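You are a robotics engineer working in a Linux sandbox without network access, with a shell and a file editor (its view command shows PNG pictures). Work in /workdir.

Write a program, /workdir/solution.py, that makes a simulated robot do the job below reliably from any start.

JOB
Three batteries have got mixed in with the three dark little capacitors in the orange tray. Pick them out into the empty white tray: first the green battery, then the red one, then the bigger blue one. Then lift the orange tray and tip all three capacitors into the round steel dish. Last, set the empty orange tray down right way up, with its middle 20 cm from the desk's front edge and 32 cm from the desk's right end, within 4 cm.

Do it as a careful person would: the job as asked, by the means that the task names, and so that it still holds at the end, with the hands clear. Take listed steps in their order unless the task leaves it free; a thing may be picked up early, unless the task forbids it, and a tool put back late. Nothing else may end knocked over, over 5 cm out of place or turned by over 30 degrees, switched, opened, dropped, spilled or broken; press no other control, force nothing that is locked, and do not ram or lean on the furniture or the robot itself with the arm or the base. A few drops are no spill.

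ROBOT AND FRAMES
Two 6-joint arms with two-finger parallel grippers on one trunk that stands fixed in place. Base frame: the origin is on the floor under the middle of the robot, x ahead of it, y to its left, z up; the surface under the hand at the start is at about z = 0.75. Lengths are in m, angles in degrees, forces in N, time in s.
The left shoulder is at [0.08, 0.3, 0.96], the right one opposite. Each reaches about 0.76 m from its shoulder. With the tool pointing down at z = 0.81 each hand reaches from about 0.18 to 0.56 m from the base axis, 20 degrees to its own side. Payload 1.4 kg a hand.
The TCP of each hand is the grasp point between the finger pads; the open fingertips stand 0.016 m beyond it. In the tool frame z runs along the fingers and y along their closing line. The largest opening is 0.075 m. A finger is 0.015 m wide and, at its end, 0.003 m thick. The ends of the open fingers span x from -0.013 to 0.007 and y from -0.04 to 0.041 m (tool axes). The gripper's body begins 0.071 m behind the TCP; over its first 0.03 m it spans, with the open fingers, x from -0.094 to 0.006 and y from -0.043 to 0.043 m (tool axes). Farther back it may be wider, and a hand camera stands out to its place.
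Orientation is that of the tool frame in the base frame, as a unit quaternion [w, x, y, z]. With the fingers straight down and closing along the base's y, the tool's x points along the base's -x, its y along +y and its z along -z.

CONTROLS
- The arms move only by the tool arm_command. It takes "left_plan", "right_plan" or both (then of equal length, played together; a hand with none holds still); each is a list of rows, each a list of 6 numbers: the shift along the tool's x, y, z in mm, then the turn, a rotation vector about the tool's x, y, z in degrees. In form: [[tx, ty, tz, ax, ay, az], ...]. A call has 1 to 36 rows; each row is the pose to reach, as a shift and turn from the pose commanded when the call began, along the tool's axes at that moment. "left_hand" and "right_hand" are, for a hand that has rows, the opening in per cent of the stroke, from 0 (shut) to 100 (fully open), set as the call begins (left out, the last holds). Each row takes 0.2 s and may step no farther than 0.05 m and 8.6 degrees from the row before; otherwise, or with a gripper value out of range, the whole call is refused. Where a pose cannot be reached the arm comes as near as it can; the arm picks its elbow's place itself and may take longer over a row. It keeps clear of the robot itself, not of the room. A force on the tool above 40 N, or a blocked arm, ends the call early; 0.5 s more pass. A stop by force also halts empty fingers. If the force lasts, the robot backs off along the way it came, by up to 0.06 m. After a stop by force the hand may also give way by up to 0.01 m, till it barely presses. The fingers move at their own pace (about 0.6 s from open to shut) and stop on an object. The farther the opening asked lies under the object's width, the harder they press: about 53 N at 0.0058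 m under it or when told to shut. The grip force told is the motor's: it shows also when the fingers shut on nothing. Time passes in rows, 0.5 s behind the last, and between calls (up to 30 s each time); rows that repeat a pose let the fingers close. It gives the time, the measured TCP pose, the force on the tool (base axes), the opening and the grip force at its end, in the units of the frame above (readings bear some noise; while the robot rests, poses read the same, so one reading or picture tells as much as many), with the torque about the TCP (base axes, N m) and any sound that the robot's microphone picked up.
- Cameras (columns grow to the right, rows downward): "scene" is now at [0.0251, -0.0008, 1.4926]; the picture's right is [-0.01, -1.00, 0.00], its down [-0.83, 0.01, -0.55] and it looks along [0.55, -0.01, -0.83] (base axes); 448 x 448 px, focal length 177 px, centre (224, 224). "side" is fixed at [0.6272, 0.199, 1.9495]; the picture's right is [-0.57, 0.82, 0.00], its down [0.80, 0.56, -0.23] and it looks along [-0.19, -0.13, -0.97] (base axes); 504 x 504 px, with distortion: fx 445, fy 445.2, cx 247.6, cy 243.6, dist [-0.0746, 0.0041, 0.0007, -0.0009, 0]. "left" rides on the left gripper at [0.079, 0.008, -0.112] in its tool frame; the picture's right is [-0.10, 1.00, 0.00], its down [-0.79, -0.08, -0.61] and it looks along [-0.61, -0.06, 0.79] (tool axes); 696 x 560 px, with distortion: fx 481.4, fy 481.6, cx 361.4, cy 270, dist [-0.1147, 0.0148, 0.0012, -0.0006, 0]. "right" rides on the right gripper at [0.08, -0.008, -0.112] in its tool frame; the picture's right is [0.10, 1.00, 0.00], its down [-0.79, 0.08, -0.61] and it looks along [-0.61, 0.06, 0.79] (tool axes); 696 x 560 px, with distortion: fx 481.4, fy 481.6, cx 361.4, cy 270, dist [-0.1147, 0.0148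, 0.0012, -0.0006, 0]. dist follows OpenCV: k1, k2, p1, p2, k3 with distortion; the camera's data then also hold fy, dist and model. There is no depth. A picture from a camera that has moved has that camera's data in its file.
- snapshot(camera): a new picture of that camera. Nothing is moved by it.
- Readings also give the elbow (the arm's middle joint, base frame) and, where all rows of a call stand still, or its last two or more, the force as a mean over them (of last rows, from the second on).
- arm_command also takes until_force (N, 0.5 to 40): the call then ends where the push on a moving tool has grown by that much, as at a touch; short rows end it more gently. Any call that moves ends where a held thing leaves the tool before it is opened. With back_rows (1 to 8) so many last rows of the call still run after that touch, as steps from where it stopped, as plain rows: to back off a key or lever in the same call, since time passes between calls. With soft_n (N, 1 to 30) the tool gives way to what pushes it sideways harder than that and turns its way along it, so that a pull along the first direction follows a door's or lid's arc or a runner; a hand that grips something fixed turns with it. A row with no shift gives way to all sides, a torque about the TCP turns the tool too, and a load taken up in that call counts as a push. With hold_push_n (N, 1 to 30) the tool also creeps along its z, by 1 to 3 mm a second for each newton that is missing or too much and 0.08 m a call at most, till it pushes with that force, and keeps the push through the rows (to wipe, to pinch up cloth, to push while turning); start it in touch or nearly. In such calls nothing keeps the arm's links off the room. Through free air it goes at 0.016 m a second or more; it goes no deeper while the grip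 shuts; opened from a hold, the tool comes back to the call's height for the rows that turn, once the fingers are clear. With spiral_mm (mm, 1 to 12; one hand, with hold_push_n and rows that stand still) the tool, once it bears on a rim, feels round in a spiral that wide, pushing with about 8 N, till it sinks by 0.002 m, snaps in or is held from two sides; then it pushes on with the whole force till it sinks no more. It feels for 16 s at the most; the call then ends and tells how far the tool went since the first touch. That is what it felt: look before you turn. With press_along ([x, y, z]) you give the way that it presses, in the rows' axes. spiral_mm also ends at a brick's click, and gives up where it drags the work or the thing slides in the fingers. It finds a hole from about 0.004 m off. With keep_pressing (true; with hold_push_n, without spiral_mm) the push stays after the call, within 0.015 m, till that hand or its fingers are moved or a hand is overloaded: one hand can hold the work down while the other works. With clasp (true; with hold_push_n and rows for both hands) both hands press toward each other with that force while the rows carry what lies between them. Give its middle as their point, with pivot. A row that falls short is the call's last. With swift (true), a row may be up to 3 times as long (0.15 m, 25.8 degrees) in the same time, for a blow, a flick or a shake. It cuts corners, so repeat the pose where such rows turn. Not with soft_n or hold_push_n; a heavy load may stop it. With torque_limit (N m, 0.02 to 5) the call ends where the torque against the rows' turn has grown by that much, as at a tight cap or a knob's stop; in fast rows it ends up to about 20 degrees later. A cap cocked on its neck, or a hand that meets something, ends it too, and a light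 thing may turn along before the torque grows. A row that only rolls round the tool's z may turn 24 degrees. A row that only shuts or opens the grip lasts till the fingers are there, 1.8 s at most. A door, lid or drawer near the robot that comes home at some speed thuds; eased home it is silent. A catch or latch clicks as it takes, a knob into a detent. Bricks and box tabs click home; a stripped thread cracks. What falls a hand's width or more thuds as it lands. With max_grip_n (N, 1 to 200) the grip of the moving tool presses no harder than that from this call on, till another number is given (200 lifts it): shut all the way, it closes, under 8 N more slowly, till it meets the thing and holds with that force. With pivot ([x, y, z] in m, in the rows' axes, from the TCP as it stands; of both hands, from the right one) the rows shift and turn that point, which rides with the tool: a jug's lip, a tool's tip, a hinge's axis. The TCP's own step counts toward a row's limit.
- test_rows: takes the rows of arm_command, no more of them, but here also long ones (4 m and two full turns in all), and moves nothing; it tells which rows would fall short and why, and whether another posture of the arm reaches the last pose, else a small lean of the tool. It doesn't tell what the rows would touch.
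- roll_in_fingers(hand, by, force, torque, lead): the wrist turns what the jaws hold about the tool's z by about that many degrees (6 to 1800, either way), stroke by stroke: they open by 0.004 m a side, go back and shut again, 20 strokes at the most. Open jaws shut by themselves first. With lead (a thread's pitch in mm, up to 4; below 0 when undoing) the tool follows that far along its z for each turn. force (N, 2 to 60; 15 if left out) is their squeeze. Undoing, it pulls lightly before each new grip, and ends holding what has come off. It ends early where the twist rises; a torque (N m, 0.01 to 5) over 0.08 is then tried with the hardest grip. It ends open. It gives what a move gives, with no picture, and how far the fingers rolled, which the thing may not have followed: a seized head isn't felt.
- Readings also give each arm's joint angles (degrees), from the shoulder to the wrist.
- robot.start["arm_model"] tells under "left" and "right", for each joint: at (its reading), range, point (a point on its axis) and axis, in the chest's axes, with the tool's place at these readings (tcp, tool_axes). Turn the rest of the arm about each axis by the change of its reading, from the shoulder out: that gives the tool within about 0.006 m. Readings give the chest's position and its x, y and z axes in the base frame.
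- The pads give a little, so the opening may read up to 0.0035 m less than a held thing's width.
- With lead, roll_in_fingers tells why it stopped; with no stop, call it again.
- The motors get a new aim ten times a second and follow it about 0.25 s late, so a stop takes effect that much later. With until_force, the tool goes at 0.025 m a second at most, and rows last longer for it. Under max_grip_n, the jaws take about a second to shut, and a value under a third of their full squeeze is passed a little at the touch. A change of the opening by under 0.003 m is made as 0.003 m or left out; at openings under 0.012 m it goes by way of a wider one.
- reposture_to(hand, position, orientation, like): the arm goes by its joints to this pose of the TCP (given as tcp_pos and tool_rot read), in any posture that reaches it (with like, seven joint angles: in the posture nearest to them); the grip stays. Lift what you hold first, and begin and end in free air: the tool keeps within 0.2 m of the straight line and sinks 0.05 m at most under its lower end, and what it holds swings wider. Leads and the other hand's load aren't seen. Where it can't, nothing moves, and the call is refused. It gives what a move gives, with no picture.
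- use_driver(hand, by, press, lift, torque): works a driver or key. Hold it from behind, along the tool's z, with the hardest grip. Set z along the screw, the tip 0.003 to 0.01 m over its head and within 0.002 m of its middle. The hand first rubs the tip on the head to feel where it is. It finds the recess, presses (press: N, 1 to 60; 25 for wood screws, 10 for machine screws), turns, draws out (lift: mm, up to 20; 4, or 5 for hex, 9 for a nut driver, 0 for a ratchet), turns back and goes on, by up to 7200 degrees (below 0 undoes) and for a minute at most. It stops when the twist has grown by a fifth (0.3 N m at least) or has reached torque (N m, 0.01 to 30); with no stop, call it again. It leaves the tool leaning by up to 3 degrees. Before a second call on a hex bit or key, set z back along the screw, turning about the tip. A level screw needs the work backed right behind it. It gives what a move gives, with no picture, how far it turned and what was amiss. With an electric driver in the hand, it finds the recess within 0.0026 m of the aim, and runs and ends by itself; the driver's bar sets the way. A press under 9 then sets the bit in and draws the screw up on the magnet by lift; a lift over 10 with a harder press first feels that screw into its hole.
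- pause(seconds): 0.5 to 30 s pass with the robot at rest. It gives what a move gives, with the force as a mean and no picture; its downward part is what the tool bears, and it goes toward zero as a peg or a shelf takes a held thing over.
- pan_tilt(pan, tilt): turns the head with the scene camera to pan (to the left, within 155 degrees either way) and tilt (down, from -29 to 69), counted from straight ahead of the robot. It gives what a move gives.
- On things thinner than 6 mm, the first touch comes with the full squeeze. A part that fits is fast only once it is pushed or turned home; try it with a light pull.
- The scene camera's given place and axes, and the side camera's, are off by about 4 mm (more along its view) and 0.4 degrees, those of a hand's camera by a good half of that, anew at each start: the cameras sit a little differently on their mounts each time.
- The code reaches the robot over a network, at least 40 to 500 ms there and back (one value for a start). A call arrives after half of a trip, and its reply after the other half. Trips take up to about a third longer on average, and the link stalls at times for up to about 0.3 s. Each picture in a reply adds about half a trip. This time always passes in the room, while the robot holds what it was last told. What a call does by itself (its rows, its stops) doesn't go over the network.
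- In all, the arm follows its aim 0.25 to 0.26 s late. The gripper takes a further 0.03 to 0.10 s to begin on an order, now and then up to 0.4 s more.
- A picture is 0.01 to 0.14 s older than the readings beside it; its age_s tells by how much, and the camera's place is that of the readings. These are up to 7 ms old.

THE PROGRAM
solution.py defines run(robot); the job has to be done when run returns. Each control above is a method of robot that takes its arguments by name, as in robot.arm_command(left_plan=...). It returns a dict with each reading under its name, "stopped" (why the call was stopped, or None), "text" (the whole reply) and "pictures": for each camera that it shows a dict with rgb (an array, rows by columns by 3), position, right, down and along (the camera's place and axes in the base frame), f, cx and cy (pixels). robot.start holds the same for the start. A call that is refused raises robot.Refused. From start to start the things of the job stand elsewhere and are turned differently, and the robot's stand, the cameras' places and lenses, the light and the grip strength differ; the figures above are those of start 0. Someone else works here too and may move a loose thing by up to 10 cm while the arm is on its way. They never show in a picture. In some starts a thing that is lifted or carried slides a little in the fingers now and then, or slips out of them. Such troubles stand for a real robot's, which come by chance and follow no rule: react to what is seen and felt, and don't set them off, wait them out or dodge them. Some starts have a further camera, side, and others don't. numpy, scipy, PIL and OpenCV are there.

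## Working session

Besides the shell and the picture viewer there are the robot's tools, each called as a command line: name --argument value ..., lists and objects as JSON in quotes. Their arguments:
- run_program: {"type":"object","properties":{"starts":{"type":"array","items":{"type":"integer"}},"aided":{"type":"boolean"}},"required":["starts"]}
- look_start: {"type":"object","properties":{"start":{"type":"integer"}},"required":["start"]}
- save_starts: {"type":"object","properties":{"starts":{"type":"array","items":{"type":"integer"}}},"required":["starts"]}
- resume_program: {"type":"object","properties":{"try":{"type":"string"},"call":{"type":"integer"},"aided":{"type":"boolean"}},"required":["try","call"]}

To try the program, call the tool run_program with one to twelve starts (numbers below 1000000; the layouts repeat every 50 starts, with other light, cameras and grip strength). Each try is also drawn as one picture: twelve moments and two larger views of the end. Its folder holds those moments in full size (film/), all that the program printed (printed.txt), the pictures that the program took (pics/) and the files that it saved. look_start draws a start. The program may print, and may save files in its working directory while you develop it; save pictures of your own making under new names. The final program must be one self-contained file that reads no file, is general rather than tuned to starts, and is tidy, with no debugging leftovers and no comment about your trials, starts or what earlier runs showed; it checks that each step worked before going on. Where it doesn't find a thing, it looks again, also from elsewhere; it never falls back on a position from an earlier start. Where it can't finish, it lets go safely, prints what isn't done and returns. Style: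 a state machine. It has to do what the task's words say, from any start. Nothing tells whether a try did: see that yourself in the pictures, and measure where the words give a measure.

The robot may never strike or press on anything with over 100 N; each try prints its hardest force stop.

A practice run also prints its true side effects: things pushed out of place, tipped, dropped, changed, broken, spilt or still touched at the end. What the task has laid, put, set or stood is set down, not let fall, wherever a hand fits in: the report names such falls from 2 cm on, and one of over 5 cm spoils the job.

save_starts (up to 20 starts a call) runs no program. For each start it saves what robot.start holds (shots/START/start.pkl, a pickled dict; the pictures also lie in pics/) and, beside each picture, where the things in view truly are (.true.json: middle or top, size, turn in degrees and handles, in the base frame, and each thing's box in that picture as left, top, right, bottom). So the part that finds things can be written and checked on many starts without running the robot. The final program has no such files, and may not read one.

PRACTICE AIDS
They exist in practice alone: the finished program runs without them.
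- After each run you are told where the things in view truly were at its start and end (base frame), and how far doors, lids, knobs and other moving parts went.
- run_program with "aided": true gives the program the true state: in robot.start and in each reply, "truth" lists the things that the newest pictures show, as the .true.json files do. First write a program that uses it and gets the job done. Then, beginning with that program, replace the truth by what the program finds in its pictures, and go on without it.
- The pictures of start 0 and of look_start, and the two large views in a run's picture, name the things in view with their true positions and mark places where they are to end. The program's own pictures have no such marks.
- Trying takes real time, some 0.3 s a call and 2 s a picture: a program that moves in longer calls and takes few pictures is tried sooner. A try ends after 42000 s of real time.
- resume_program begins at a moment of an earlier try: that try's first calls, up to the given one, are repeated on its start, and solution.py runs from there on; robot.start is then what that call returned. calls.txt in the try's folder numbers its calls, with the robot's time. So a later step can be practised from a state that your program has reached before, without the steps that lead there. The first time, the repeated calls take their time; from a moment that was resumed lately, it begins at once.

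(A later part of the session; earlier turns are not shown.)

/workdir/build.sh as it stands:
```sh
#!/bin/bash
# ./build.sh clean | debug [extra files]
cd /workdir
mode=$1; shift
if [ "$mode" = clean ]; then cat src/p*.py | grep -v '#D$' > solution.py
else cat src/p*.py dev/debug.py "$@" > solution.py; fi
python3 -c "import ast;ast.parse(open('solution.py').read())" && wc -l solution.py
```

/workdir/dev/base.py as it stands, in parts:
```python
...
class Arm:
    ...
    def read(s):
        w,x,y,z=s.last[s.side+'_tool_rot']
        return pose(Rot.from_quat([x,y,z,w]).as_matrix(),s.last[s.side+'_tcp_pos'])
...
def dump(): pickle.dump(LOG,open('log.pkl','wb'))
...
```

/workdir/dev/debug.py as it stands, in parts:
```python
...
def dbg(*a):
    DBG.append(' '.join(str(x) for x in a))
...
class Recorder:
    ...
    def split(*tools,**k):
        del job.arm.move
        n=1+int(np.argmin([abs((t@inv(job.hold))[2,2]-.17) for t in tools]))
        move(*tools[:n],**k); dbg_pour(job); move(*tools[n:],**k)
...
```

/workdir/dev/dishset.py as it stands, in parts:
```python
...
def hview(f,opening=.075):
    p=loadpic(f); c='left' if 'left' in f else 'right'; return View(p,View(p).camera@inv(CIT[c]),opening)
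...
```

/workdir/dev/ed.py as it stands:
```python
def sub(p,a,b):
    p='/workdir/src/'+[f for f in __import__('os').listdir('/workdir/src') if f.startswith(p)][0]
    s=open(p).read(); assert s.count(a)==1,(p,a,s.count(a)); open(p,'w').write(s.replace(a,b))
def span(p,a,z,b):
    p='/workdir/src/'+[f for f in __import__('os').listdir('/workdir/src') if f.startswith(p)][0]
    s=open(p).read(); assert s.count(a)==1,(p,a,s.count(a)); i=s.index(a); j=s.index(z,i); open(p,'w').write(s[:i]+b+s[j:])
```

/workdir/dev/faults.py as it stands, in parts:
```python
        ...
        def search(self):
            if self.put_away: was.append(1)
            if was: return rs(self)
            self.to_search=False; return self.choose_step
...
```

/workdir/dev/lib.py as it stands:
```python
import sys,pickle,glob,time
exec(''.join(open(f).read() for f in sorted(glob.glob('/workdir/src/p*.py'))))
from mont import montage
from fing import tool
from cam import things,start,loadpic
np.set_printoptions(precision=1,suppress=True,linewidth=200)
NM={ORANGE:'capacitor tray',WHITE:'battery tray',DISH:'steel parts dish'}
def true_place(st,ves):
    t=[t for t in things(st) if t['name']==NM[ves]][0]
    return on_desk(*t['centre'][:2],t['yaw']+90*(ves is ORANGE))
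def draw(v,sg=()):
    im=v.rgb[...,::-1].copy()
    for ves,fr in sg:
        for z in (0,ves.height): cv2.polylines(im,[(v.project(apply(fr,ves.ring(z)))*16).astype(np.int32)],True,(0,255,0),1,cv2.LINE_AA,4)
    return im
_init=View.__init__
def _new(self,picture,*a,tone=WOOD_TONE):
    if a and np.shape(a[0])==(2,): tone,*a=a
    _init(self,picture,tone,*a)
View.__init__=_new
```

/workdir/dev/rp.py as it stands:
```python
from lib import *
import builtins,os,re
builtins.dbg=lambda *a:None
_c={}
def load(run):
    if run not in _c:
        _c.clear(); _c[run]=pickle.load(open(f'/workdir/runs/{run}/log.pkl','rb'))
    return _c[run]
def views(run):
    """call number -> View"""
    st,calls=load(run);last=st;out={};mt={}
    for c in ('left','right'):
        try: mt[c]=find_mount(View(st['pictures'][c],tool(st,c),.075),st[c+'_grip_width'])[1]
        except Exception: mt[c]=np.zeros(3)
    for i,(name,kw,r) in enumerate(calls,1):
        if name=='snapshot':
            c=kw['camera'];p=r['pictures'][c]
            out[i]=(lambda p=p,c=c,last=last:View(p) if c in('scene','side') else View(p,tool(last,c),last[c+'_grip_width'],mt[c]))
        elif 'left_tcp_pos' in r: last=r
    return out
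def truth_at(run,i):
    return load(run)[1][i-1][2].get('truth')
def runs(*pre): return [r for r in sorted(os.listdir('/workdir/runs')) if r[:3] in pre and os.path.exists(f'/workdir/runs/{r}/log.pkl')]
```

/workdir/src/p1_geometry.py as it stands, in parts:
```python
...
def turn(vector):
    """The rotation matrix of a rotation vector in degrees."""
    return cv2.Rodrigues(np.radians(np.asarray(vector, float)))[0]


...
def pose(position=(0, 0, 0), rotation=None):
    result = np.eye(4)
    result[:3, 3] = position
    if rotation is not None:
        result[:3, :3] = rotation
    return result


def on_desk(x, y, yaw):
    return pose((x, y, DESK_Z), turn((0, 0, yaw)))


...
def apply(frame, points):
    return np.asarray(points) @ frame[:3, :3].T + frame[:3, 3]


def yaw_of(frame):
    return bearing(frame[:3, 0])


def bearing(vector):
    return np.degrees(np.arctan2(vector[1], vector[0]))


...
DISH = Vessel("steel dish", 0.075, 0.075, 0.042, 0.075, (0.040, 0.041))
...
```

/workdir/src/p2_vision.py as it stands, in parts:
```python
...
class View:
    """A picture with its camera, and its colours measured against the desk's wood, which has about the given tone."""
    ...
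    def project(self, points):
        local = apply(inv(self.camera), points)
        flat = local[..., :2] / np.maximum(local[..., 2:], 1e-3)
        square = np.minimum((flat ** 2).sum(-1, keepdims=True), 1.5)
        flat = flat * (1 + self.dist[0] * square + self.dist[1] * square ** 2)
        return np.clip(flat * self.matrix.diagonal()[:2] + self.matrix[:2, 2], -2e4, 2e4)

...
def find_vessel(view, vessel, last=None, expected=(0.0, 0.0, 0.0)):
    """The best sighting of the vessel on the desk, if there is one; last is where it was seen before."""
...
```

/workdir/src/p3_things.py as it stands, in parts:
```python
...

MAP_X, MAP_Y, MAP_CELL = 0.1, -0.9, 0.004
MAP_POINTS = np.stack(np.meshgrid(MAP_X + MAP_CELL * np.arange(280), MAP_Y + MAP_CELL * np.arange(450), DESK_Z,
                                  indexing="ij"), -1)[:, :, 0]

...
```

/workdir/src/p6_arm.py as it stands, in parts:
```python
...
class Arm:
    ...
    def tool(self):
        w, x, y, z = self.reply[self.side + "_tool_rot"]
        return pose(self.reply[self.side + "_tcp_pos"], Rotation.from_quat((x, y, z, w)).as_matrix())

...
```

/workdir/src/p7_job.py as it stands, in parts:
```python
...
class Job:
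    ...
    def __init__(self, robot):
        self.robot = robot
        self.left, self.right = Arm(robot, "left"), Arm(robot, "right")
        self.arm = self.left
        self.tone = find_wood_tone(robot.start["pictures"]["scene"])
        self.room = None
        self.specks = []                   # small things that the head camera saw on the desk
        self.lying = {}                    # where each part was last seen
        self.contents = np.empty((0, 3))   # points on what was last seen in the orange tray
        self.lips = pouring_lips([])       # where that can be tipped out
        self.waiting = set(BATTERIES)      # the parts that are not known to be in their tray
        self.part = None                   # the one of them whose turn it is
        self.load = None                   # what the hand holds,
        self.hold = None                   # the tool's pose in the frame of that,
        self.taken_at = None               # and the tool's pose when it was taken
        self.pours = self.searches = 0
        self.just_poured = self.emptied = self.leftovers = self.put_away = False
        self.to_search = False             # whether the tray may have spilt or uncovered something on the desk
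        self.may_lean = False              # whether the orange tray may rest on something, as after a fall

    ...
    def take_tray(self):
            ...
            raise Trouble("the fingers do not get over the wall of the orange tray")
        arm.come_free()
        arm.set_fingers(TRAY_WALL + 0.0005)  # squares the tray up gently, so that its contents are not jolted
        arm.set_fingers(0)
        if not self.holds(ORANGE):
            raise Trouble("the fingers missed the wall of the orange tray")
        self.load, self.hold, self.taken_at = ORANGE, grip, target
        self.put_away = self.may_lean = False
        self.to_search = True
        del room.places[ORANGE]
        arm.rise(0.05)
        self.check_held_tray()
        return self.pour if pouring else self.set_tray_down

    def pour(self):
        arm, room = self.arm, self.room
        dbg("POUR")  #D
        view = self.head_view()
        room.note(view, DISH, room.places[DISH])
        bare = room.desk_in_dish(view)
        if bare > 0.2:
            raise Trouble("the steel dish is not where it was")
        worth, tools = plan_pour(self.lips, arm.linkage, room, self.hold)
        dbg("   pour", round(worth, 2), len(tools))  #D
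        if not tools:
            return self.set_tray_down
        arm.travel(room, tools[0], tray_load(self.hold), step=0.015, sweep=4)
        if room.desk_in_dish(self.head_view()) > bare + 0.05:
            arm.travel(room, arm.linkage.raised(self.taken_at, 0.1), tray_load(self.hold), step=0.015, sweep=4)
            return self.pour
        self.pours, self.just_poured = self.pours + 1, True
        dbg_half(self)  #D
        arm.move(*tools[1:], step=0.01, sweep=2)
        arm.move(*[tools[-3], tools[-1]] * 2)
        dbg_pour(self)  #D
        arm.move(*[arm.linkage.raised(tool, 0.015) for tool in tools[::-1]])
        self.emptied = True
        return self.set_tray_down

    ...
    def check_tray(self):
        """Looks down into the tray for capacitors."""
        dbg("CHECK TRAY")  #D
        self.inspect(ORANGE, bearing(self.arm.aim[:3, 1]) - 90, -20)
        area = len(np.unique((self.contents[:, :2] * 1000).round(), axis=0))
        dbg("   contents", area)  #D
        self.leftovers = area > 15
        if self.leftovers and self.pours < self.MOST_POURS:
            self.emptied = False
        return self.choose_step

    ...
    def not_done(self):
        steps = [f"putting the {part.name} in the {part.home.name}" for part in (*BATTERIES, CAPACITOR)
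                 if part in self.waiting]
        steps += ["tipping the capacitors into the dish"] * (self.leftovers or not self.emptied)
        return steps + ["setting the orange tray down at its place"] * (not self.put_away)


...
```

```bash
cd /workdir; grep -B9 "fingers missed" runs/039_start22/dbg.txt | grep -v "snap\|sight" | sed 's/TRUE.*//' | cut -c1-130 | head -24; cd dev; cat > z5.py <<'E'
from rp import *
run='039_start22'; st,calls=load(run); vs=views(run)
txt=open(f'../runs/{run}/dbg.txt').read().split('\n'); tiles=[];last=None
for l in txt:
    m=re.search(r'#(\d+) snap (left|right)',l)
    if m: last=int(m.group(1))
    if 'TROUBLE' in l and len(tiles)<6:
        v=vs[last](); T=[t for t in calls[last-1][2]['truth'] if t['name']=='capacitor' and t['centre'][2]<.758]
        print(last,l[:50],[(t['centre'],t['yaw'],t['size'][1]) for t in T],v.tool[:3,3]*1e3,round(bearing(v.tool[:3,1])-90))
        tiles.append(cv2.resize(v.rgb[...,::-1],None,fx=.5,fy=.5))
cv2.imwrite('m1.png',np.vstack([np.hstack(tiles[:3]),np.hstack(tiles[3:6])]))
E
./py z5.py; cat dishset.py | head -30
```

```text
   parts s[549.  119.8]-4 
   pinch [0. 0. 0.] 35.1 8.0
  #213 l n4 t426.6 aim[542.3 125.7 776.6] lag[ 0.2 -0.1  5.6] [ 0.  -0.3  0.5] w35.0 F[-3.2 -0.6  1.3] m61 
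  #214 l n6 t428.8 aim[542.1 125.7 750.9] lag[ 0.1  0.1 12.4] [-0.  -0.1  0.6] w35.0 F[-8.   1.9  5.8] m61 
   miss [-0.1  0.1  1.7]
  #215 l n2 t430.2 aim[542.1 125.7 765.3] lag[-0.3  0.1 -1.3] [0.1 0.1 0.5] w35.0 F[-3.1  0.5 -0.1] m61 
  #216 l n4 t432.1 aim[542.1 125.7 765.3] lag[ 2.7 -0.9  2.7] [-0.1 -0.2  0.3] w0.0 F[-0.9 -0.6 -0.5] m61 
TROUBLE Trouble('the fingers missed the spilt capacitor') 
--
   parts s[554.5 109.7]-17 
   pinch [-3.3  0.   0. ] 35.1 8.0
  #225 l n5 t452.2 aim[541.8 107.7 775.1] lag[-0.2  1.3  4.4] [-0.4 -0.  -0.5] w34.8 F[-2.4  1.9  1.4] m47 
  #226 l n6 t454.4 aim[541.9 106.5 750.1] lag[-1.5  2.1 11.7] [-0.1  0.3 -0.3] w34.6 F[-7.6  3.9  5.4] m47 
   miss [-1.4  0.9  1.7]
  #227 l n2 t455.8 aim[541.9 106.5 763.8] lag[-1.2  1.8 -0.3] [-0.1  0.3 -0.3] w34.8 F[-2.   1.2 -0.4] m46 
  #228 l n4 t457.7 aim[541.9 106.5 763.8] lag[1.3 0.7 1.8] [-0.  -0.3 -0. ] w0.0 F[-2.9  1.9  0.3] m46 
TROUBLE Trouble('the fingers missed the spilt capacitor') 
--
   parts s[559.1 110.7]-14 
   pinch [-6.6  0.1  0. ] 34.8 7.7
  #237 l n4 t477.7 aim[543.  109.  776.1] lag[-0.2  0.7  5.2] [-0.3  0.  -0.1] w35.0 F[-2.2  0.7  0.9] m43 
  #238 l n6 t479.9 aim[543.2 108.2 750.9] lag[ 2.3 -0.2 10.4] [-0.7 -0.4 -0.2] w34.8 F[-3.9  2.   4. ] m44 
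   miss [ 2.5 -1.   0.2]
  #239 l n2 t481.3 aim[543.2 108.2 763.3] lag[ 2.  -0.5 -1.1] [-0.7 -0.5 -0.1] w35.0 F[ 2.6 -0.6 -0.9] m43 
212 TROUBLE Trouble('the fingers missed the spilt capa [([0.553, 0.114, 0.754], -177.0, 0.007)] [539.9 117.  793.5] -41
224 TROUBLE Trouble('the fingers missed the spilt capa [([0.561, 0.104, 0.754], 162.0, 0.007)] [543.6 105.4 797.7] 17
236 TROUBLE Trouble('the fingers missed the spilt capa [([0.566, 0.105, 0.754], 166.0, 0.007)] [552.8 105.5 797.2] 22
248 TROUBLE Trouble('the fingers missed the spilt capa [([0.571, 0.103, 0.754], 161.0, 0.007)] [561.7 106.7 799.7] 16
260 TROUBLE Trouble('the spilt capacitor is no longer  [([0.578, 0.113, 0.754], -160.0, 0.007)] [565.8 113.9 791.3] -31
268 TROUBLE Trouble('the spilt capacitor is no longer  [([0.578, 0.113, 0.754], -160.0, 0.007)] [559.3 116.9 797.8] -35
from rp import *
s0=start(0); v0=View(s0['pictures']['left']); CIT={c:inv(tool(s0,c))@View(s0['pictures'][c]).camera for c in('left','right')}
def hview(f,opening=.075):
    p=loadpic(f); c='left' if 'left' in f else 'right'; return View(p,View(p).camera@inv(CIT[c]),opening)
if __name__=='__main__':
  out=[]
  for r in sorted(os.listdir('/workdir/runs')):
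    fs=[f for f in sorted(glob.glob(f'/workdir/runs/{r}/pics/*.png')) if 'side' not in f]
    n=[int(os.path.basename(f)[:3]) for f in fs]
    for i in range(len(fs)-1):
        if 'left' in fs[i] and 'scene' in fs[i+1] and n[i+1]-n[i]>=2 and n[i]>100:
            v=hview(fs[i]); t=v.tool; last=on_desk(*v.on_plane([(350,250)],np.eye(4),DESK_Z)[0,:2],0)
            g=find_vessel(v,DISH,last)
            if g is not None and norm(g.level[:2,3]-last[:2,3])<.07: out.append((fs[i],g))
  pickle.dump([(f,g.frame,g.score,g.doubt) for f,g in out],open('dishset.pkl','wb')); print(len(out))
```

```bash
cd /workdir/dev; ./py dishset.py; cat > z6.py <<'E'
from dishset import *
D=pickle.load(open('dishset.pkl','rb')); tiles=[]
for f,fr,sc,db in D[-21:]:
    v=hview(f); g=np.stack(np.meshgrid(np.arange(-90,90),np.arange(-90,90),0,indexing='ij'),-1)[:,:,0]/1000*.9+(0,0,.02)
    px=v.project(apply(fr@pose(rotation=turn((0,0,-yaw_of(fr)))),g)).astype(np.float32)
    im=cv2.remap(v.rgb[...,::-1],px[...,0],px[...,1],cv2.INTER_LINEAR); cv2.putText(im,f.split('/')[3][:3]+f.split('/')[3][9:],(2,12),0,.4,(0,0,255),1); tiles.append(im)
cv2.imwrite('m1.png',np.vstack([np.hstack(tiles[i:i+7]) for i in range(0,21,7)]))
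E
./py z6.py
```

```text
17Traceback (most recent call last):
  File "/workdir/dev/z6.py", line 7, in <module>
    cv2.imwrite('m1.png',np.vstack([np.hstack(tiles[i:i+7]) for i in range(0,21,7)]))
                         ~~~~~~~~~^^^^^^^^^^^^^^^^^^^^^^^^^^^^^^^^^^^^^^^^^^^^^^^^^^
    return _nx.concatenate(arrs, 0, dtype=dtype, casting=casting)
           ~~~~~~~~~~~~~~~^^^^^^^^^^^^^^^^^^^^^^^^^^^^^^^^^^^^^^^
ValueError: all the input array dimensions except for the concatenation axis must match exactly, but along dimension 1, the array at index 0 has size 1260 and the array at index 2 has size 540
```

```bash
cd /workdir/dev; cat > z6.py <<'E'
from dishset import *
from multiprocessing import Pool
def one(run):
    txt=open(f'../runs/{run}/dbg.txt').read(); vs=views(run); out=[]
    for k,x,y in re.findall(r'SEARCH\n(?:  #.* n.*\n)*  #(\d+) snap \w+\n   sight steel dish \[ *([-\d.]+) +([-\d.]+)',txt)[-1:]:
        v=vs[int(k)](); g=find_vessel(v,DISH,on_desk(float(x)/1e3,float(y)/1e3,0))
        if g: out.append((run,int(k),v.__dict__,g.frame))
    return out
if __name__=='__main__':
    with Pool(2) as p: D=sum(p.map(one,[r for r in runs(*[f'{i:03}' for i in range(19,40)])]),[])
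    pickle.dump(D,open('/tmp/dishviews.pkl','wb')); print(len(D)); tiles=[]
    for run,k,d,fr in D[-28:]:
        v=View.__new__(View); v.__dict__=d
        g=np.stack(np.meshgrid(np.arange(-90,90),np.arange(-90,90),0,indexing='ij'),-1)[:,:,0]/1000*.9+(0,0,.02)
        px=v.project(apply(fr@pose(rotation=turn((0,0,-yaw_of(fr)))),g)).astype(np.float32)
        im=cv2.remap(v.rgb[...,::-1],px[...,0],px[...,1],cv2.INTER_LINEAR); cv2.putText(im,run[:3]+'_'+run[9:],(2,12),0,.4,(0,0,255),1); tiles.append(im)
    tiles=(tiles+[tiles[0]*0]*28)[:28]
    cv2.imwrite('m1.png',np.vstack([np.hstack(tiles[i:i+7]) for i in range(0,28,7)]))
E
./py z6.py
```

```text
53
```

View /workdir/dev/m1.png

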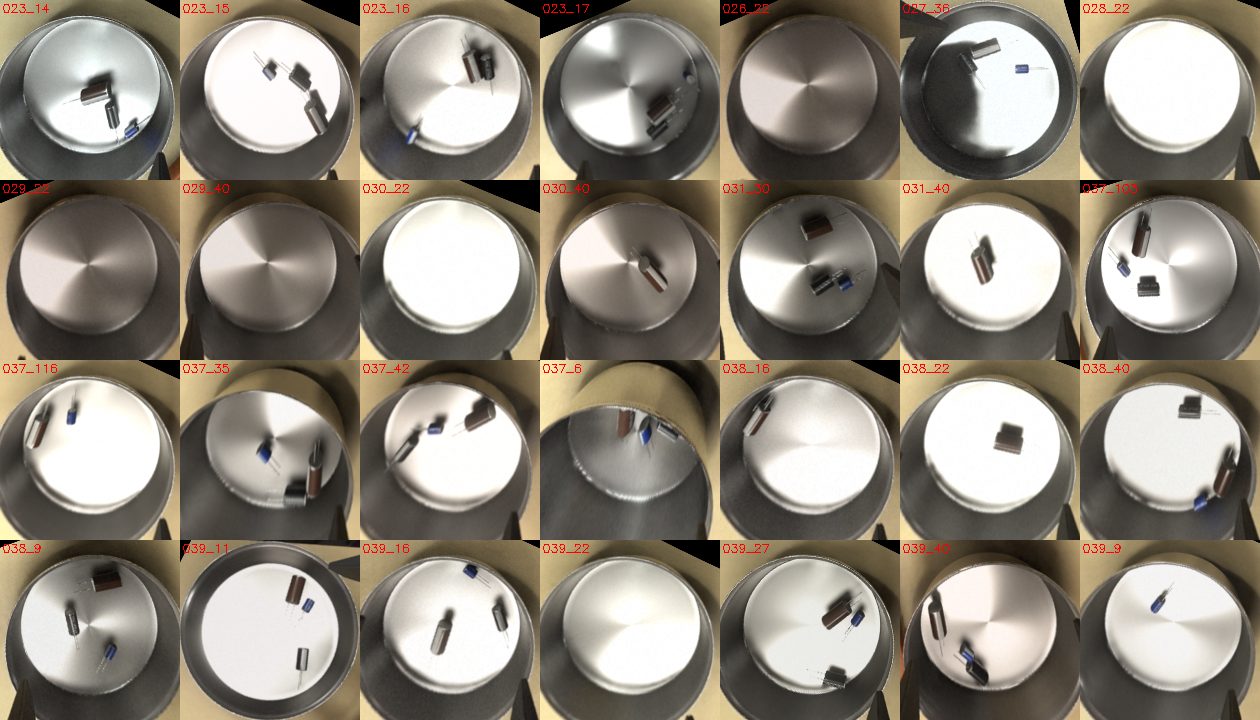

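```bash
cd /workdir/dev; cat > z7.py <<'E'
from ed import *
sub('p3','''

MAP_X, MAP_Y''','''

def area_of(points):
    """How many square millimetres some points cover, seen from above."""
    return len(np.unique((points[:, :2] * 1000).round(), axis=0))


MAP_X, MAP_Y''')
sub('p7','''        area = len(np.unique((self.contents[:, :2] * 1000).round(), axis=0))
        dbg("   contents", area)  #D
        self.leftovers = area > 15
''','''        dbg("   contents", area_of(self.contents))  #D
        self.leftovers = area_of(self.contents) > 15
''')
sub('p7','''        self.pours = self.searches = 0
''','''        self.pours = self.searches = 0
        self.to_tip = self.tipped = 0      # the area that the capacitors covered in the tray, and how much was tipped
''')
sub('p7','''        self.to_search = True
''','''        self.to_search, self.to_tip = True, max(self.to_tip, area_of(self.contents))
''')
sub('p7','''        self.emptied = True
''','''        self.emptied, self.tipped = True, self.tipped + area_of(self.contents)
        dbg("   tipped", self.tipped, self.to_tip)  #D
''')
sub('p7','''        steps += ["tipping the capacitors into the dish"] * (self.leftovers or not self.emptied)
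''','''        all_tipped = self.emptied and not self.leftovers and self.tipped >= 0.7 * self.to_tip
        steps += ["tipping all the capacitors into the dish"] * (not all_tipped)
''')
E
./py z7.py; cd ..; ./build.sh debug; cp -r src src_v4
```

```text
1798 solution.py
```

run_program --starts '[136,137,138,139,140,141,142,143,144,145,146,147]'

```text
start 136: the program ran to its end; ended at 260 s after 167 calls; force stops 0; side effects: none; picture: runs/040_start136/film.png
truly, at the start (base frame, m): small battery middle [0.505, 0.14, 0.759], turned 0.0 degrees; battery tray middle [0.507, 0.327, 0.758], turned 50.0 degrees; small battery middle [0.505, 0.1, 0.759], turned 0.0 degrees; aa battery middle [0.505, 0.06, 0.761], turned 0.0 degrees; capacitor tray middle [0.52, 0.1, 0.76], turned -90.0 degrees; steel parts dish middle [0.472, -0.097, 0.771], turned -15.0 degrees; capacitor middle [0.555, 0.149, 0.759], turned -90.0 degrees; capacitor middle [0.558, 0.109, 0.758], turned -90.0 degrees; capacitor middle [0.555, 0.064, 0.76], turned -90.0 degrees; bare desk strip top [0.48, -0.03, 0.75], turned -90.0 degrees; glass fuse middle [0.692, -0.302, 0.757], turned -98.0 degrees; power resistor middle [0.686, -0.408, 0.758], turned -84.0 degrees; blown fuse middle [0.732, -0.304, 0.757], turned -88.0 degrees; parts tray middle [0.735, -0.37, 0.758], turned -92.0 degrees; power resistor middle [0.73, -0.41, 0.758], turned -89.0 degrees; precision screwdriver middle [0.723, -0.521, 0.756], turned -6.0 degrees
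truly, at the end (base frame, m): small battery middle [0.499, 0.359, 0.759], turned 0.0 degrees; battery tray middle [0.507, 0.327, 0.758], turned 50.0 degrees; small battery middle [0.503, 0.327, 0.759], turned 0.0 degrees; aa battery middle [0.514, 0.295, 0.761], turned 0.0 degrees; capacitor tray middle [0.567, -0.273, 0.76], turned -121.0 degrees; steel parts dish middle [0.45, -0.192, 0.771], turned -18.0 degrees; capacitor middle [0.445, -0.177, 0.769], turned -112.0 degrees; capacitor middle [0.479, -0.213, 0.768], turned 21.0 degrees; capacitor middle [0.443, -0.151, 0.77], turned -2.0 degrees; bare desk strip top [0.48, -0.03, 0.75], turned -90.0 degrees; plastic jug middle [0.584, 0.637, 0.818], turned -10.0 degrees
truly, parts that move: computer power button slides from 0 (shut) to 2 (open) mm: -0 at the start, -0 to -0 on the way, -0 at the end
off goal [10.5  7.8]
The job is done.

start 137: the program ran to its end; ended at 204 s after 136 calls; force stops 0; side effects: none; picture: runs/040_start137/film.png
truly, at the start (base frame, m): small battery middle [0.505, 0.19, 0.759], turned 0.0 degrees; battery tray middle [0.515, 0.399, 0.758], turned -118.0 degrees; small battery middle [0.505, 0.15, 0.759], turned 0.0 degrees; aa battery middle [0.505, 0.11, 0.761], turned 0.0 degrees; capacitor tray middle [0.52, 0.15, 0.76], turned -90.0 degrees; steel parts dish middle [0.48, -0.04, 0.771], turned -18.0 degrees; capacitor middle [0.555, 0.199, 0.759], turned -90.0 degrees; capacitor middle [0.555, 0.114, 0.76], turned -90.0 degrees; bare desk strip top [0.48, 0.02, 0.75], turned -90.0 degrees; power resistor middle [0.686, -0.358, 0.758], turned -84.0 degrees; glass fuse middle [0.692, -0.252, 0.757], turned -98.0 degrees; power resistor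 middle [0.73, -0.36, 0.758], turned -89.0 degrees; blown fuse middle [0.732, -0.254, 0.757], turned -88.0 degrees; parts tray middle [0.735, -0.32, 0.758], turned -92.0 degrees; precision screwdriver middle [0.723, -0.471, 0.756], turned -6.0 degrees; precision screwdriver middle [0.733, -0.504, 0.756], turned 3.0 degrees
truly, at the end (base frame, m): small battery middle [0.508, 0.431, 0.759], turned 5.0 degrees; battery tray middle [0.515, 0.399, 0.758], turned -118.0 degrees; small battery middle [0.511, 0.4, 0.759], turned 6.0 degrees; aa battery middle [0.512, 0.368, 0.761], turned 6.0 degrees; capacitor tray middle [0.57, -0.227, 0.76], turned -94.0 degrees; steel parts dish middle [0.48, -0.04, 0.771], turned -18.0 degrees; capacitor middle [0.47, -0.039, 0.769], turned 126.0 degrees; capacitor middle [0.494, 0.012, 0.768], turned -23.0 degrees; capacitor middle [0.526, -0.061, 0.77], turned 64.0 degrees; bare desk strip top [0.48, 0.02, 0.75], turned -90.0 degrees
truly, parts that move: computer power button slides from 0 (shut) to 2 (open) mm: -0 at the start, -0 to -0 on the way, -0 at the end
off goal [16.7  2. ]
The job is done.

start 138: the program ran to its end; ended at 195 s after 139 calls; force stops 0; side effects: none; picture: runs/040_start138/film.png
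truly, at the start (base frame, m): small battery middle [0.555, 0.24, 0.759], turned 0.0 degrees; battery tray middle [0.585, 0.408, 0.758], turned 6.0 degrees; small battery middle [0.555, 0.2, 0.759], turned 0.0 degrees; aa battery middle [0.555, 0.16, 0.761], turned 0.0 degrees; capacitor tray middle [0.57, 0.2, 0.76], turned -90.0 degrees; steel parts dish middle [0.484, 0.011, 0.771], turned -85.0 degrees; capacitor middle [0.605, 0.249, 0.759], turned -90.0 degrees; capacitor middle [0.608, 0.209, 0.758], turned -90.0 degrees; capacitor middle [0.605, 0.164, 0.76], turned -90.0 degrees; bare desk strip top [0.53, 0.07, 0.75], turned -90.0 degrees; power resistor middle [0.736, -0.308, 0.758], turned -84.0 degrees; glass fuse middle [0.742, -0.202, 0.757], turned -98.0 degrees; precision screwdriver middle [0.773, -0.421, 0.756], turned -6.0 degrees; power resistor middle [0.78, -0.31, 0.758], turned -89.0 degrees; parts tray middle [0.785, -0.27, 0.758], turned -92.0 degrees; blown fuse middle [0.782, -0.204, 0.757], turned -88.0 degrees
truly, at the end (base frame, m): small battery middle [0.571, 0.443, 0.759], turned 2.0 degrees; battery tray middle [0.585, 0.408, 0.758], turned 6.0 degrees; small battery middle [0.579, 0.411, 0.759], turned 2.0 degrees; aa battery middle [0.575, 0.372, 0.761], turned 1.0 degrees; capacitor tray middle [0.602, -0.188, 0.76], turned -94.0 degrees; steel parts dish middle [0.484, 0.011, 0.771], turned -85.0 degrees; capacitor middle [0.462, 0.067, 0.781], turned -98.0 degrees; capacitor middle [0.476, 0.059, 0.768], turned 39.0 degrees; capacitor middle [0.503, 0.041, 0.77], turned -10.0 degrees; bare desk strip top [0.53, 0.07, 0.75], turned -90.0 degrees
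off goal [ 3.4 -5.1]
The job is done.

start 139: the program ran to its end; ended at 204 s after 139 calls; force stops 0; side effects: none; picture: runs/040_start139/film.png
truly, at the start (base frame, m): small battery middle [0.555, 0.19, 0.759], turned 0.0 degrees; battery tray middle [0.567, 0.365, 0.758], turned -172.0 degrees; small battery middle [0.555, 0.15, 0.759], turned 0.0 degrees; aa battery middle [0.555, 0.11, 0.761], turned 0.0 degrees; capacitor tray middle [0.57, 0.15, 0.76], turned -90.0 degrees; steel parts dish middle [0.531, -0.039, 0.771], turned 110.0 degrees; capacitor middle [0.605, 0.199, 0.759], turned -90.0 degrees; capacitor middle [0.605, 0.114, 0.76], turned -90.0 degrees; bare desk strip top [0.53, 0.02, 0.75], turned -90.0 degrees; power resistor middle [0.736, -0.358, 0.758], turned -84.0 degrees; glass fuse middle [0.742, -0.252, 0.757], turned -98.0 degrees; power resistor middle [0.78, -0.36, 0.758], turned -89.0 degrees; blown fuse middle [0.782, -0.254, 0.757], turned -88.0 degrees; parts tray middle [0.785, -0.32, 0.758], turned -92.0 degrees; precision screwdriver middle [0.773, -0.471, 0.756], turned -6.0 degrees; case screw middle [0.752, 0.108, 0.756], turned 50.0 degrees
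truly, at the end (base frame, m): small battery middle [0.559, 0.4, 0.759], turned 1.0 degrees; battery tray middle [0.568, 0.365, 0.758], turned -172.0 degrees; small battery middle [0.568, 0.368, 0.759], turned 1.0 degrees; aa battery middle [0.559, 0.339, 0.761], turned 2.0 degrees; capacitor tray middle [0.614, -0.238, 0.76], turned -92.0 degrees; steel parts dish middle [0.531, -0.039, 0.771], turned 110.0 degrees; capacitor middle [0.502, 0.002, 0.769], turned -135.0 degrees; capacitor middle [0.538, -0.007, 0.768], turned -81.0 degrees; capacitor middle [0.578, -0.02, 0.786], turned 145.0 degrees; bare desk strip top [0.53, 0.02, 0.75], turned -90.0 degrees
truly, parts that move: computer power button slides from 0 (shut) to 2 (open) mm: -0 at the start, -0 to -0 on the way, -0 at the end
off goal [11.1 -1.9]
The job is done.

start 140: the program ran to its end; ended at 218 s after 140 calls; force stops 0; side effects: none; picture: runs/040_start140/film.png
truly, at the start (base frame, m): small battery middle [0.555, 0.24, 0.759], turned 0.0 degrees; battery tray middle [0.578, 0.4, 0.758], turned -171.0 degrees; small battery middle [0.555, 0.2, 0.759], turned 0.0 degrees; aa battery middle [0.555, 0.16, 0.761], turned 0.0 degrees; capacitor tray middle [0.57, 0.2, 0.76], turned -90.0 degrees; steel parts dish middle [0.557, 0.018, 0.771], turned 0.0 degrees; capacitor middle [0.605, 0.249, 0.759], turned -90.0 degrees; capacitor middle [0.608, 0.209, 0.758], turned -90.0 degrees; capacitor middle [0.605, 0.164, 0.76], turned -90.0 degrees; bare desk strip top [0.53, 0.07, 0.75], turned -90.0 degrees; power resistor middle [0.736, -0.308, 0.758], turned -84.0 degrees; precision screwdriver middle [0.773, -0.421, 0.756], turned -6.0 degrees; case screw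 middle [0.752, 0.158, 0.756], turned 50.0 degrees; power resistor middle [0.78, -0.31, 0.758], turned -89.0 degrees; parts tray middle [0.785, -0.27, 0.758], turned -92.0 degrees; precision screwdriver middle [0.783, -0.454, 0.756], turned 3.0 degrees
truly, at the end (base frame, m): small battery middle [0.576, 0.432, 0.759], turned -3.0 degrees; battery tray middle [0.578, 0.4, 0.758], turned -170.0 degrees; small battery middle [0.574, 0.399, 0.759], turned -3.0 degrees; aa battery middle [0.571, 0.368, 0.761], turned -3.0 degrees; capacitor tray middle [0.599, -0.183, 0.76], turned -87.0 degrees; steel parts dish middle [0.557, 0.018, 0.771], turned 0.0 degrees; capacitor middle [0.529, 0.056, 0.769], turned -133.0 degrees; capacitor middle [0.55, 0.062, 0.768], turned 109.0 degrees; capacitor middle [0.588, 0.024, 0.77], turned -5.0 degrees; bare desk strip top [0.53, 0.07, 0.75], turned -90.0 degrees
truly, parts that move: computer power button slides from 0 (shut) to 2 (open) mm: -0 at the start, -0 to -0 on the way, -0 at the end
off goal [-1.2  2.5]
The job is done.

start 141: the program ran to its end; ended at 152 s after 104 calls; force stops 0; side effects: none; picture: runs/040_start141/film.png
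truly, at the start (base frame, m): small battery middle [0.455, 0.24, 0.759], turned 0.0 degrees; battery tray middle [0.473, 0.463, 0.758], turned -80.0 degrees; small battery middle [0.455, 0.2, 0.759], turned 0.0 degrees; aa battery middle [0.455, 0.16, 0.761], turned 0.0 degrees; capacitor tray middle [0.47, 0.2, 0.76], turned -90.0 degrees; steel parts dish middle [0.472, 0.003, 0.771], turned 10.0 degrees; capacitor middle [0.505, 0.249, 0.759], turned -90.0 degrees; capacitor middle [0.508, 0.209, 0.758], turned -90.0 degrees; capacitor middle [0.505, 0.164, 0.76], turned -90.0 degrees; bare desk strip top [0.43, 0.07, 0.75], turned -90.0 degrees; power resistor middle [0.636, -0.308, 0.758], turned -84.0 degrees; glass fuse middle [0.642, -0.202, 0.757], turned -98.0 degrees; precision screwdriver middle [0.673, -0.421, 0.756], turned -6.0 degrees; power resistor middle [0.68, -0.31, 0.758], turned -89.0 degrees; parts tray middle [0.685, -0.27, 0.758], turned -92.0 degrees; blown fuse middle [0.682, -0.204, 0.757], turned -88.0 degrees
truly, at the end (base frame, m): small battery middle [0.476, 0.502, 0.759], turned 0.0 degrees; battery tray middle [0.475, 0.464, 0.758], turned -80.0 degrees; small battery middle [0.472, 0.465, 0.759], turned 0.0 degrees; aa battery middle [0.464, 0.434, 0.761], turned 0.0 degrees; capacitor tray middle [0.495, -0.176, 0.76], turned -75.0 degrees; steel parts dish middle [0.472, 0.003, 0.771], turned 10.0 degrees; capacitor middle [0.445, 0.019, 0.769], turned 174.0 degrees; capacitor middle [0.484, 0.035, 0.768], turned 134.0 degrees; capacitor middle [0.497, 0.043, 0.77], turned -41.0 degrees; bare desk strip top [0.43, 0.07, 0.75], turned -90.0 degrees; computer power button middle [0.605, 0.597, 1.121], slid to -0.0 (shut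 0.0, open 0.002); plastic jug middle [0.534, 0.737, 0.818], turned -10.0 degrees
truly, parts that move: computer power button slides from 0 (shut) to 2 (open) mm: -0 at the start, -0 to -0 on the way, -0 at the end
off goal [-6.5  5.2]
The job is done.

start 142: the program ran to its end; ended at 248 s after 146 calls; force stops 0; side effects: none; picture: runs/040_start142/film.png
truly, at the start (base frame, m): small battery middle [0.505, 0.14, 0.759], turned 0.0 degrees; battery tray middle [0.517, 0.264, 0.758], turned 90.0 degrees; small battery middle [0.505, 0.1, 0.759], turned 0.0 degrees; aa battery middle [0.505, 0.06, 0.761], turned 0.0 degrees; capacitor tray middle [0.52, 0.1, 0.76], turned -90.0 degrees; steel parts dish middle [0.448, -0.093, 0.771], turned 172.0 degrees; capacitor middle [0.555, 0.149, 0.759], turned -90.0 degrees; capacitor middle [0.555, 0.064, 0.76], turned -90.0 degrees; bare desk strip top [0.48, -0.03, 0.75], turned -90.0 degrees; power resistor middle [0.686, -0.408, 0.758], turned -84.0 degrees; parts tray middle [0.735, -0.37, 0.758], turned -92.0 degrees; power resistor middle [0.73, -0.41, 0.758], turned -89.0 degrees; plastic jug middle [0.584, 0.637, 0.818], turned -10.0 degrees; precision screwdriver middle [0.723, -0.521, 0.756], turned -6.0 degrees; computer power button middle [0.655, 0.497, 1.121], slid to -0.0 (shut 0.0, open 0.002); case screw middle [0.702, 0.058, 0.756], turned 50.0 degrees
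truly, at the end (base frame, m): small battery middle [0.516, 0.296, 0.759], turned -2.0 degrees; battery tray middle [0.517, 0.264, 0.758], turned 91.0 degrees; small battery middle [0.514, 0.263, 0.759], turned -2.0 degrees; aa battery middle [0.508, 0.237, 0.761], turned -1.0 degrees; capacitor tray middle [0.558, -0.293, 0.76], turned -91.0 degrees; steel parts dish middle [0.448, -0.093, 0.771], turned 172.0 degrees; capacitor middle [0.46, -0.134, 0.769], turned 131.0 degrees; capacitor middle [0.442, -0.109, 0.768], turned -165.0 degrees; capacitor middle [0.423, -0.074, 0.77], turned 87.0 degrees; bare desk strip top [0.48, -0.03, 0.75], turned -90.0 degrees; plastic jug middle [0.584, 0.637, 0.818], turned -10.0 degrees
truly, parts that move: computer power button slides from 0 (shut) to 2 (open) mm: -0 at the start, -0 to -0 on the way, -0 at the end
off goal [11.  -5.9]
The job is done.

start 143: the program ran to its end; ended at 172 s after 107 calls; force stops 0; side effects: none; picture: runs/040_start143/film.png
truly, at the start (base frame, m): small battery middle [0.455, 0.19, 0.759], turned 0.0 degrees; battery tray middle [0.463, 0.368, 0.758], turned 4.0 degrees; small battery middle [0.455, 0.15, 0.759], turned 0.0 degrees; aa battery middle [0.455, 0.11, 0.761], turned 0.0 degrees; capacitor tray middle [0.47, 0.15, 0.76], turned -90.0 degrees; steel parts dish middle [0.468, -0.052, 0.771], turned -177.0 degrees; capacitor middle [0.505, 0.199, 0.759], turned -90.0 degrees; capacitor middle [0.508, 0.159, 0.758], turned -90.0 degrees; capacitor middle [0.505, 0.114, 0.76], turned -90.0 degrees; bare desk strip top [0.43, 0.02, 0.75], turned -90.0 degrees; power resistor middle [0.636, -0.358, 0.758], turned -84.0 degrees; glass fuse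 middle [0.642, -0.252, 0.757], turned -98.0 degrees; power resistor middle [0.68, -0.36, 0.758], turned -89.0 degrees; blown fuse middle [0.682, -0.254, 0.757], turned -88.0 degrees; parts tray middle [0.685, -0.32, 0.758], turned -92.0 degrees; precision screwdriver middle [0.673, -0.471, 0.756], turned -6.0 degrees
truly, at the end (base frame, m): small battery middle [0.462, 0.4, 0.759], turned -4.0 degrees; battery tray middle [0.463, 0.368, 0.758], turned 4.0 degrees; small battery middle [0.459, 0.367, 0.759], turned -3.0 degrees; aa battery middle [0.454, 0.334, 0.761], turned -4.0 degrees; capacitor tray middle [0.486, -0.207, 0.76], turned -109.0 degrees; steel parts dish middle [0.493, -0.004, 0.771], turned -177.0 degrees; capacitor middle [0.502, 0.035, 0.769], turned 137.0 degrees; capacitor middle [0.466, 0.047, 0.768], turned 20.0 degrees; capacitor middle [0.545, 0.024, 0.783], turned -132.0 degrees; bare desk strip top [0.43, 0.02, 0.75], turned -90.0 degrees; plastic jug middle [0.534, 0.687, 0.818], turned -10.0 degrees; computer power button middle [0.605, 0.547, 1.121], slid to -0.0 (shut 0.0, open 0.002)
truly, parts that move: computer power button slides from 0 (shut) to 2 (open) mm: -0 at the start, -0 to -0 on the way, -0 at the end
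off goal [-13.7  25.9]
The job is done.

start 144: the program ran to its end; ended at 219 s after 127 calls; force stops 0; side effects: none; picture: runs/040_start144/film.png
truly, at the start (base frame, m): small battery middle [0.505, 0.19, 0.759], turned 0.0 degrees; battery tray middle [0.505, 0.354, 0.758], turned -42.0 degrees; small battery middle [0.505, 0.15, 0.759], turned 0.0 degrees; aa battery middle [0.505, 0.11, 0.761], turned 0.0 degrees; capacitor tray middle [0.52, 0.15, 0.76], turned -90.0 degrees; steel parts dish middle [0.537, -0.026, 0.771], turned 176.0 degrees; capacitor middle [0.555, 0.199, 0.759], turned -90.0 degrees; capacitor middle [0.558, 0.159, 0.758], turned -90.0 degrees; capacitor middle [0.555, 0.114, 0.76], turned -90.0 degrees; bare desk strip top [0.48, 0.02, 0.75], turned -90.0 degrees; power resistor middle [0.686, -0.358, 0.758], turned -84.0 degrees; glass fuse middle [0.692, -0.252, 0.757], turned -98.0 degrees; power resistor middle [0.73, -0.36, 0.758], turned -89.0 degrees; blown fuse middle [0.732, -0.254, 0.757], turned -88.0 degrees; parts tray middle [0.735, -0.32, 0.758], turned -92.0 degrees; precision screwdriver middle [0.723, -0.471, 0.756], turned -6.0 degrees
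truly, at the end (base frame, m): small battery middle [0.511, 0.388, 0.759], turned 2.0 degrees; battery tray middle [0.505, 0.354, 0.758], turned -42.0 degrees; small battery middle [0.493, 0.352, 0.759], turned 1.0 degrees; aa battery middle [0.491, 0.322, 0.761], turned 1.0 degrees; capacitor tray middle [0.55, -0.237, 0.76], turned -88.0 degrees; steel parts dish middle [0.537, -0.026, 0.771], turned 176.0 degrees; capacitor middle [0.494, -0.037, 0.769], turned 110.0 degrees; capacitor middle [0.529, 0.009, 0.768], turned -14.0 degrees; capacitor middle [0.555, 0.007, 0.77], turned -21.0 degrees; bare desk strip top [0.48, 0.02, 0.75], turned -90.0 degrees
Trouble: the left arm was stopped in row 19 (left hand): the held thing left the tool; the commanded pose is now the measured one
off goal [-2.  -2.2]
The job is done.

start 145: the program ran to its end; ended at 243 s after 135 calls; force stops 0; side effects: none; picture: runs/040_start145/film.png
truly, at the start (base frame, m): small battery middle [0.505, 0.19, 0.759], turned 0.0 degrees; battery tray middle [0.547, 0.383, 0.758], turned 1.0 degrees; small battery middle [0.505, 0.15, 0.759], turned 0.0 degrees; aa battery middle [0.505, 0.11, 0.761], turned 0.0 degrees; capacitor tray middle [0.52, 0.15, 0.76], turned -90.0 degrees; steel parts dish middle [0.5, -0.065, 0.771], turned -1.0 degrees; capacitor middle [0.555, 0.199, 0.759], turned -90.0 degrees; capacitor middle [0.558, 0.159, 0.758], turned -90.0 degrees; capacitor middle [0.555, 0.114, 0.76], turned -90.0 degrees; bare desk strip top [0.48, 0.02, 0.75], turned -90.0 degrees; power resistor middle [0.686, -0.358, 0.758], turned -84.0 degrees; glass fuse middle [0.692, -0.252, 0.757], turned -98.0 degrees; power resistor middle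 [0.73, -0.36, 0.758], turned -89.0 degrees; blown fuse middle [0.732, -0.254, 0.757], turned -88.0 degrees; parts tray middle [0.735, -0.32, 0.758], turned -92.0 degrees; precision screwdriver middle [0.723, -0.471, 0.756], turned -6.0 degrees
truly, at the end (base frame, m): small battery middle [0.55, 0.415, 0.759], turned 1.0 degrees; battery tray middle [0.549, 0.383, 0.758], turned 1.0 degrees; small battery middle [0.548, 0.382, 0.759], turned 2.0 degrees; aa battery middle [0.541, 0.349, 0.761], turned 1.0 degrees; capacitor tray middle [0.539, -0.232, 0.76], turned -1.0 degrees; steel parts dish middle [0.506, -0.073, 0.771], turned 2.0 degrees; capacitor middle [0.496, -0.023, 0.769], turned -170.0 degrees; capacitor middle [0.484, -0.059, 0.779], turned 12.0 degrees; capacitor middle [0.545, -0.07, 0.77], turned -33.0 degrees; bare desk strip top [0.48, 0.02, 0.75], turned -90.0 degrees
off goal [-12.   -1.4]
The job is done.

start 146: the program ran to its end; ended at 202 s after 138 calls; force stops 0; side effects: none; picture: runs/040_start146/film.png
truly, at the start (base frame, m): small battery middle [0.455, 0.19, 0.759], turned 0.0 degrees; battery tray middle [0.474, 0.432, 0.758], turned 96.0 degrees; small battery middle [0.455, 0.15, 0.759], turned 0.0 degrees; aa battery middle [0.455, 0.11, 0.761], turned 0.0 degrees; capacitor tray middle [0.47, 0.15, 0.76], turned -90.0 degrees; steel parts dish middle [0.363, -0.04, 0.771], turned 179.0 degrees; capacitor middle [0.505, 0.199, 0.759], turned -90.0 degrees; capacitor middle [0.508, 0.159, 0.758], turned -90.0 degrees; capacitor middle [0.505, 0.114, 0.76], turned -90.0 degrees; bare desk strip top [0.43, 0.02, 0.75], turned -90.0 degrees; power resistor middle [0.636, -0.358,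 0.758], turned -84.0 degrees; glass fuse middle [0.642, -0.252, 0.757], turned -98.0 degrees; power resistor middle [0.68, -0.36, 0.758], turned -89.0 degrees; blown fuse middle [0.682, -0.254, 0.757], turned -88.0 degrees; parts tray middle [0.685, -0.32, 0.758], turned -92.0 degrees; precision screwdriver middle [0.673, -0.471, 0.756], turned -6.0 degrees
truly, at the end (base frame, m): small battery middle [0.475, 0.465, 0.759], turned -2.0 degrees; battery tray middle [0.474, 0.432, 0.758], turned 96.0 degrees; small battery middle [0.472, 0.431, 0.759], turned -3.0 degrees; aa battery middle [0.463, 0.398, 0.761], turned -2.0 degrees; capacitor tray middle [0.513, -0.229, 0.76], turned -93.0 degrees; steel parts dish middle [0.363, -0.04, 0.771], turned 179.0 degrees; capacitor middle [0.327, -0.031, 0.769], turned 59.0 degrees; capacitor middle [0.371, 0.006, 0.77], turned -8.0 degrees; bare desk strip top [0.43, 0.02, 0.75], turned -90.0 degrees; plastic jug middle [0.534, 0.687, 0.818], turned -10.0 degrees
off goal [12.   3.2]
The job is done.

start 147: the program ran to its end; ended at 163 s after 111 calls; force stops 0; side effects: none; picture: runs/040_start147/film.png
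truly, at the start (base frame, m): small battery middle [0.555, 0.19, 0.759], turned 0.0 degrees; battery tray middle [0.552, 0.408, 0.758], turned 71.0 degrees; small battery middle [0.555, 0.15, 0.759], turned 0.0 degrees; aa battery middle [0.555, 0.11, 0.761], turned 0.0 degrees; capacitor tray middle [0.57, 0.15, 0.76], turned -90.0 degrees; steel parts dish middle [0.567, -0.057, 0.771], turned -4.0 degrees; capacitor middle [0.605, 0.199, 0.759], turned -90.0 degrees; capacitor middle [0.605, 0.114, 0.76], turned -90.0 degrees; bare desk strip top [0.53, 0.02, 0.75], turned -90.0 degrees; power resistor middle [0.736, -0.358, 0.758], turned -84.0 degrees; glass fuse middle [0.742, -0.252, 0.757], turned -98.0 degrees; power resistor middle [0.78, -0.36, 0.758], turned -89.0 degrees; blown fuse middle [0.782, -0.254, 0.757], turned -88.0 degrees; parts tray middle [0.785, -0.32, 0.758], turned -92.0 degrees; precision screwdriver middle [0.773, -0.471, 0.756], turned -6.0 degrees; case screw middle [0.752, 0.108, 0.756], turned 50.0 degrees
truly, at the end (base frame, m): small battery middle [0.549, 0.443, 0.759], turned -2.0 degrees; battery tray middle [0.552, 0.408, 0.758], turned 71.0 degrees; small battery middle [0.543, 0.406, 0.759], turned -2.0 degrees; aa battery middle [0.55, 0.375, 0.761], turned -2.0 degrees; capacitor tray middle [0.609, -0.232, 0.76], turned -74.0 degrees; steel parts dish middle [0.567, -0.057, 0.771], turned -4.0 degrees; capacitor middle [0.603, -0.079, 0.769], turned 157.0 degrees; capacitor middle [0.584, -0.022, 0.768], turned -68.0 degrees; capacitor middle [0.581, -0.091, 0.77], turned 140.0 degrees; bare desk strip top [0.53, 0.02, 0.75], turned -90.0 degrees
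truly, parts that move: computer power button slides from 0 (shut) to 2 (open) mm: -0 at the start, -0 to -0 on the way, -0 at the end
off goal [8.7 1.8]
The job is done.
```

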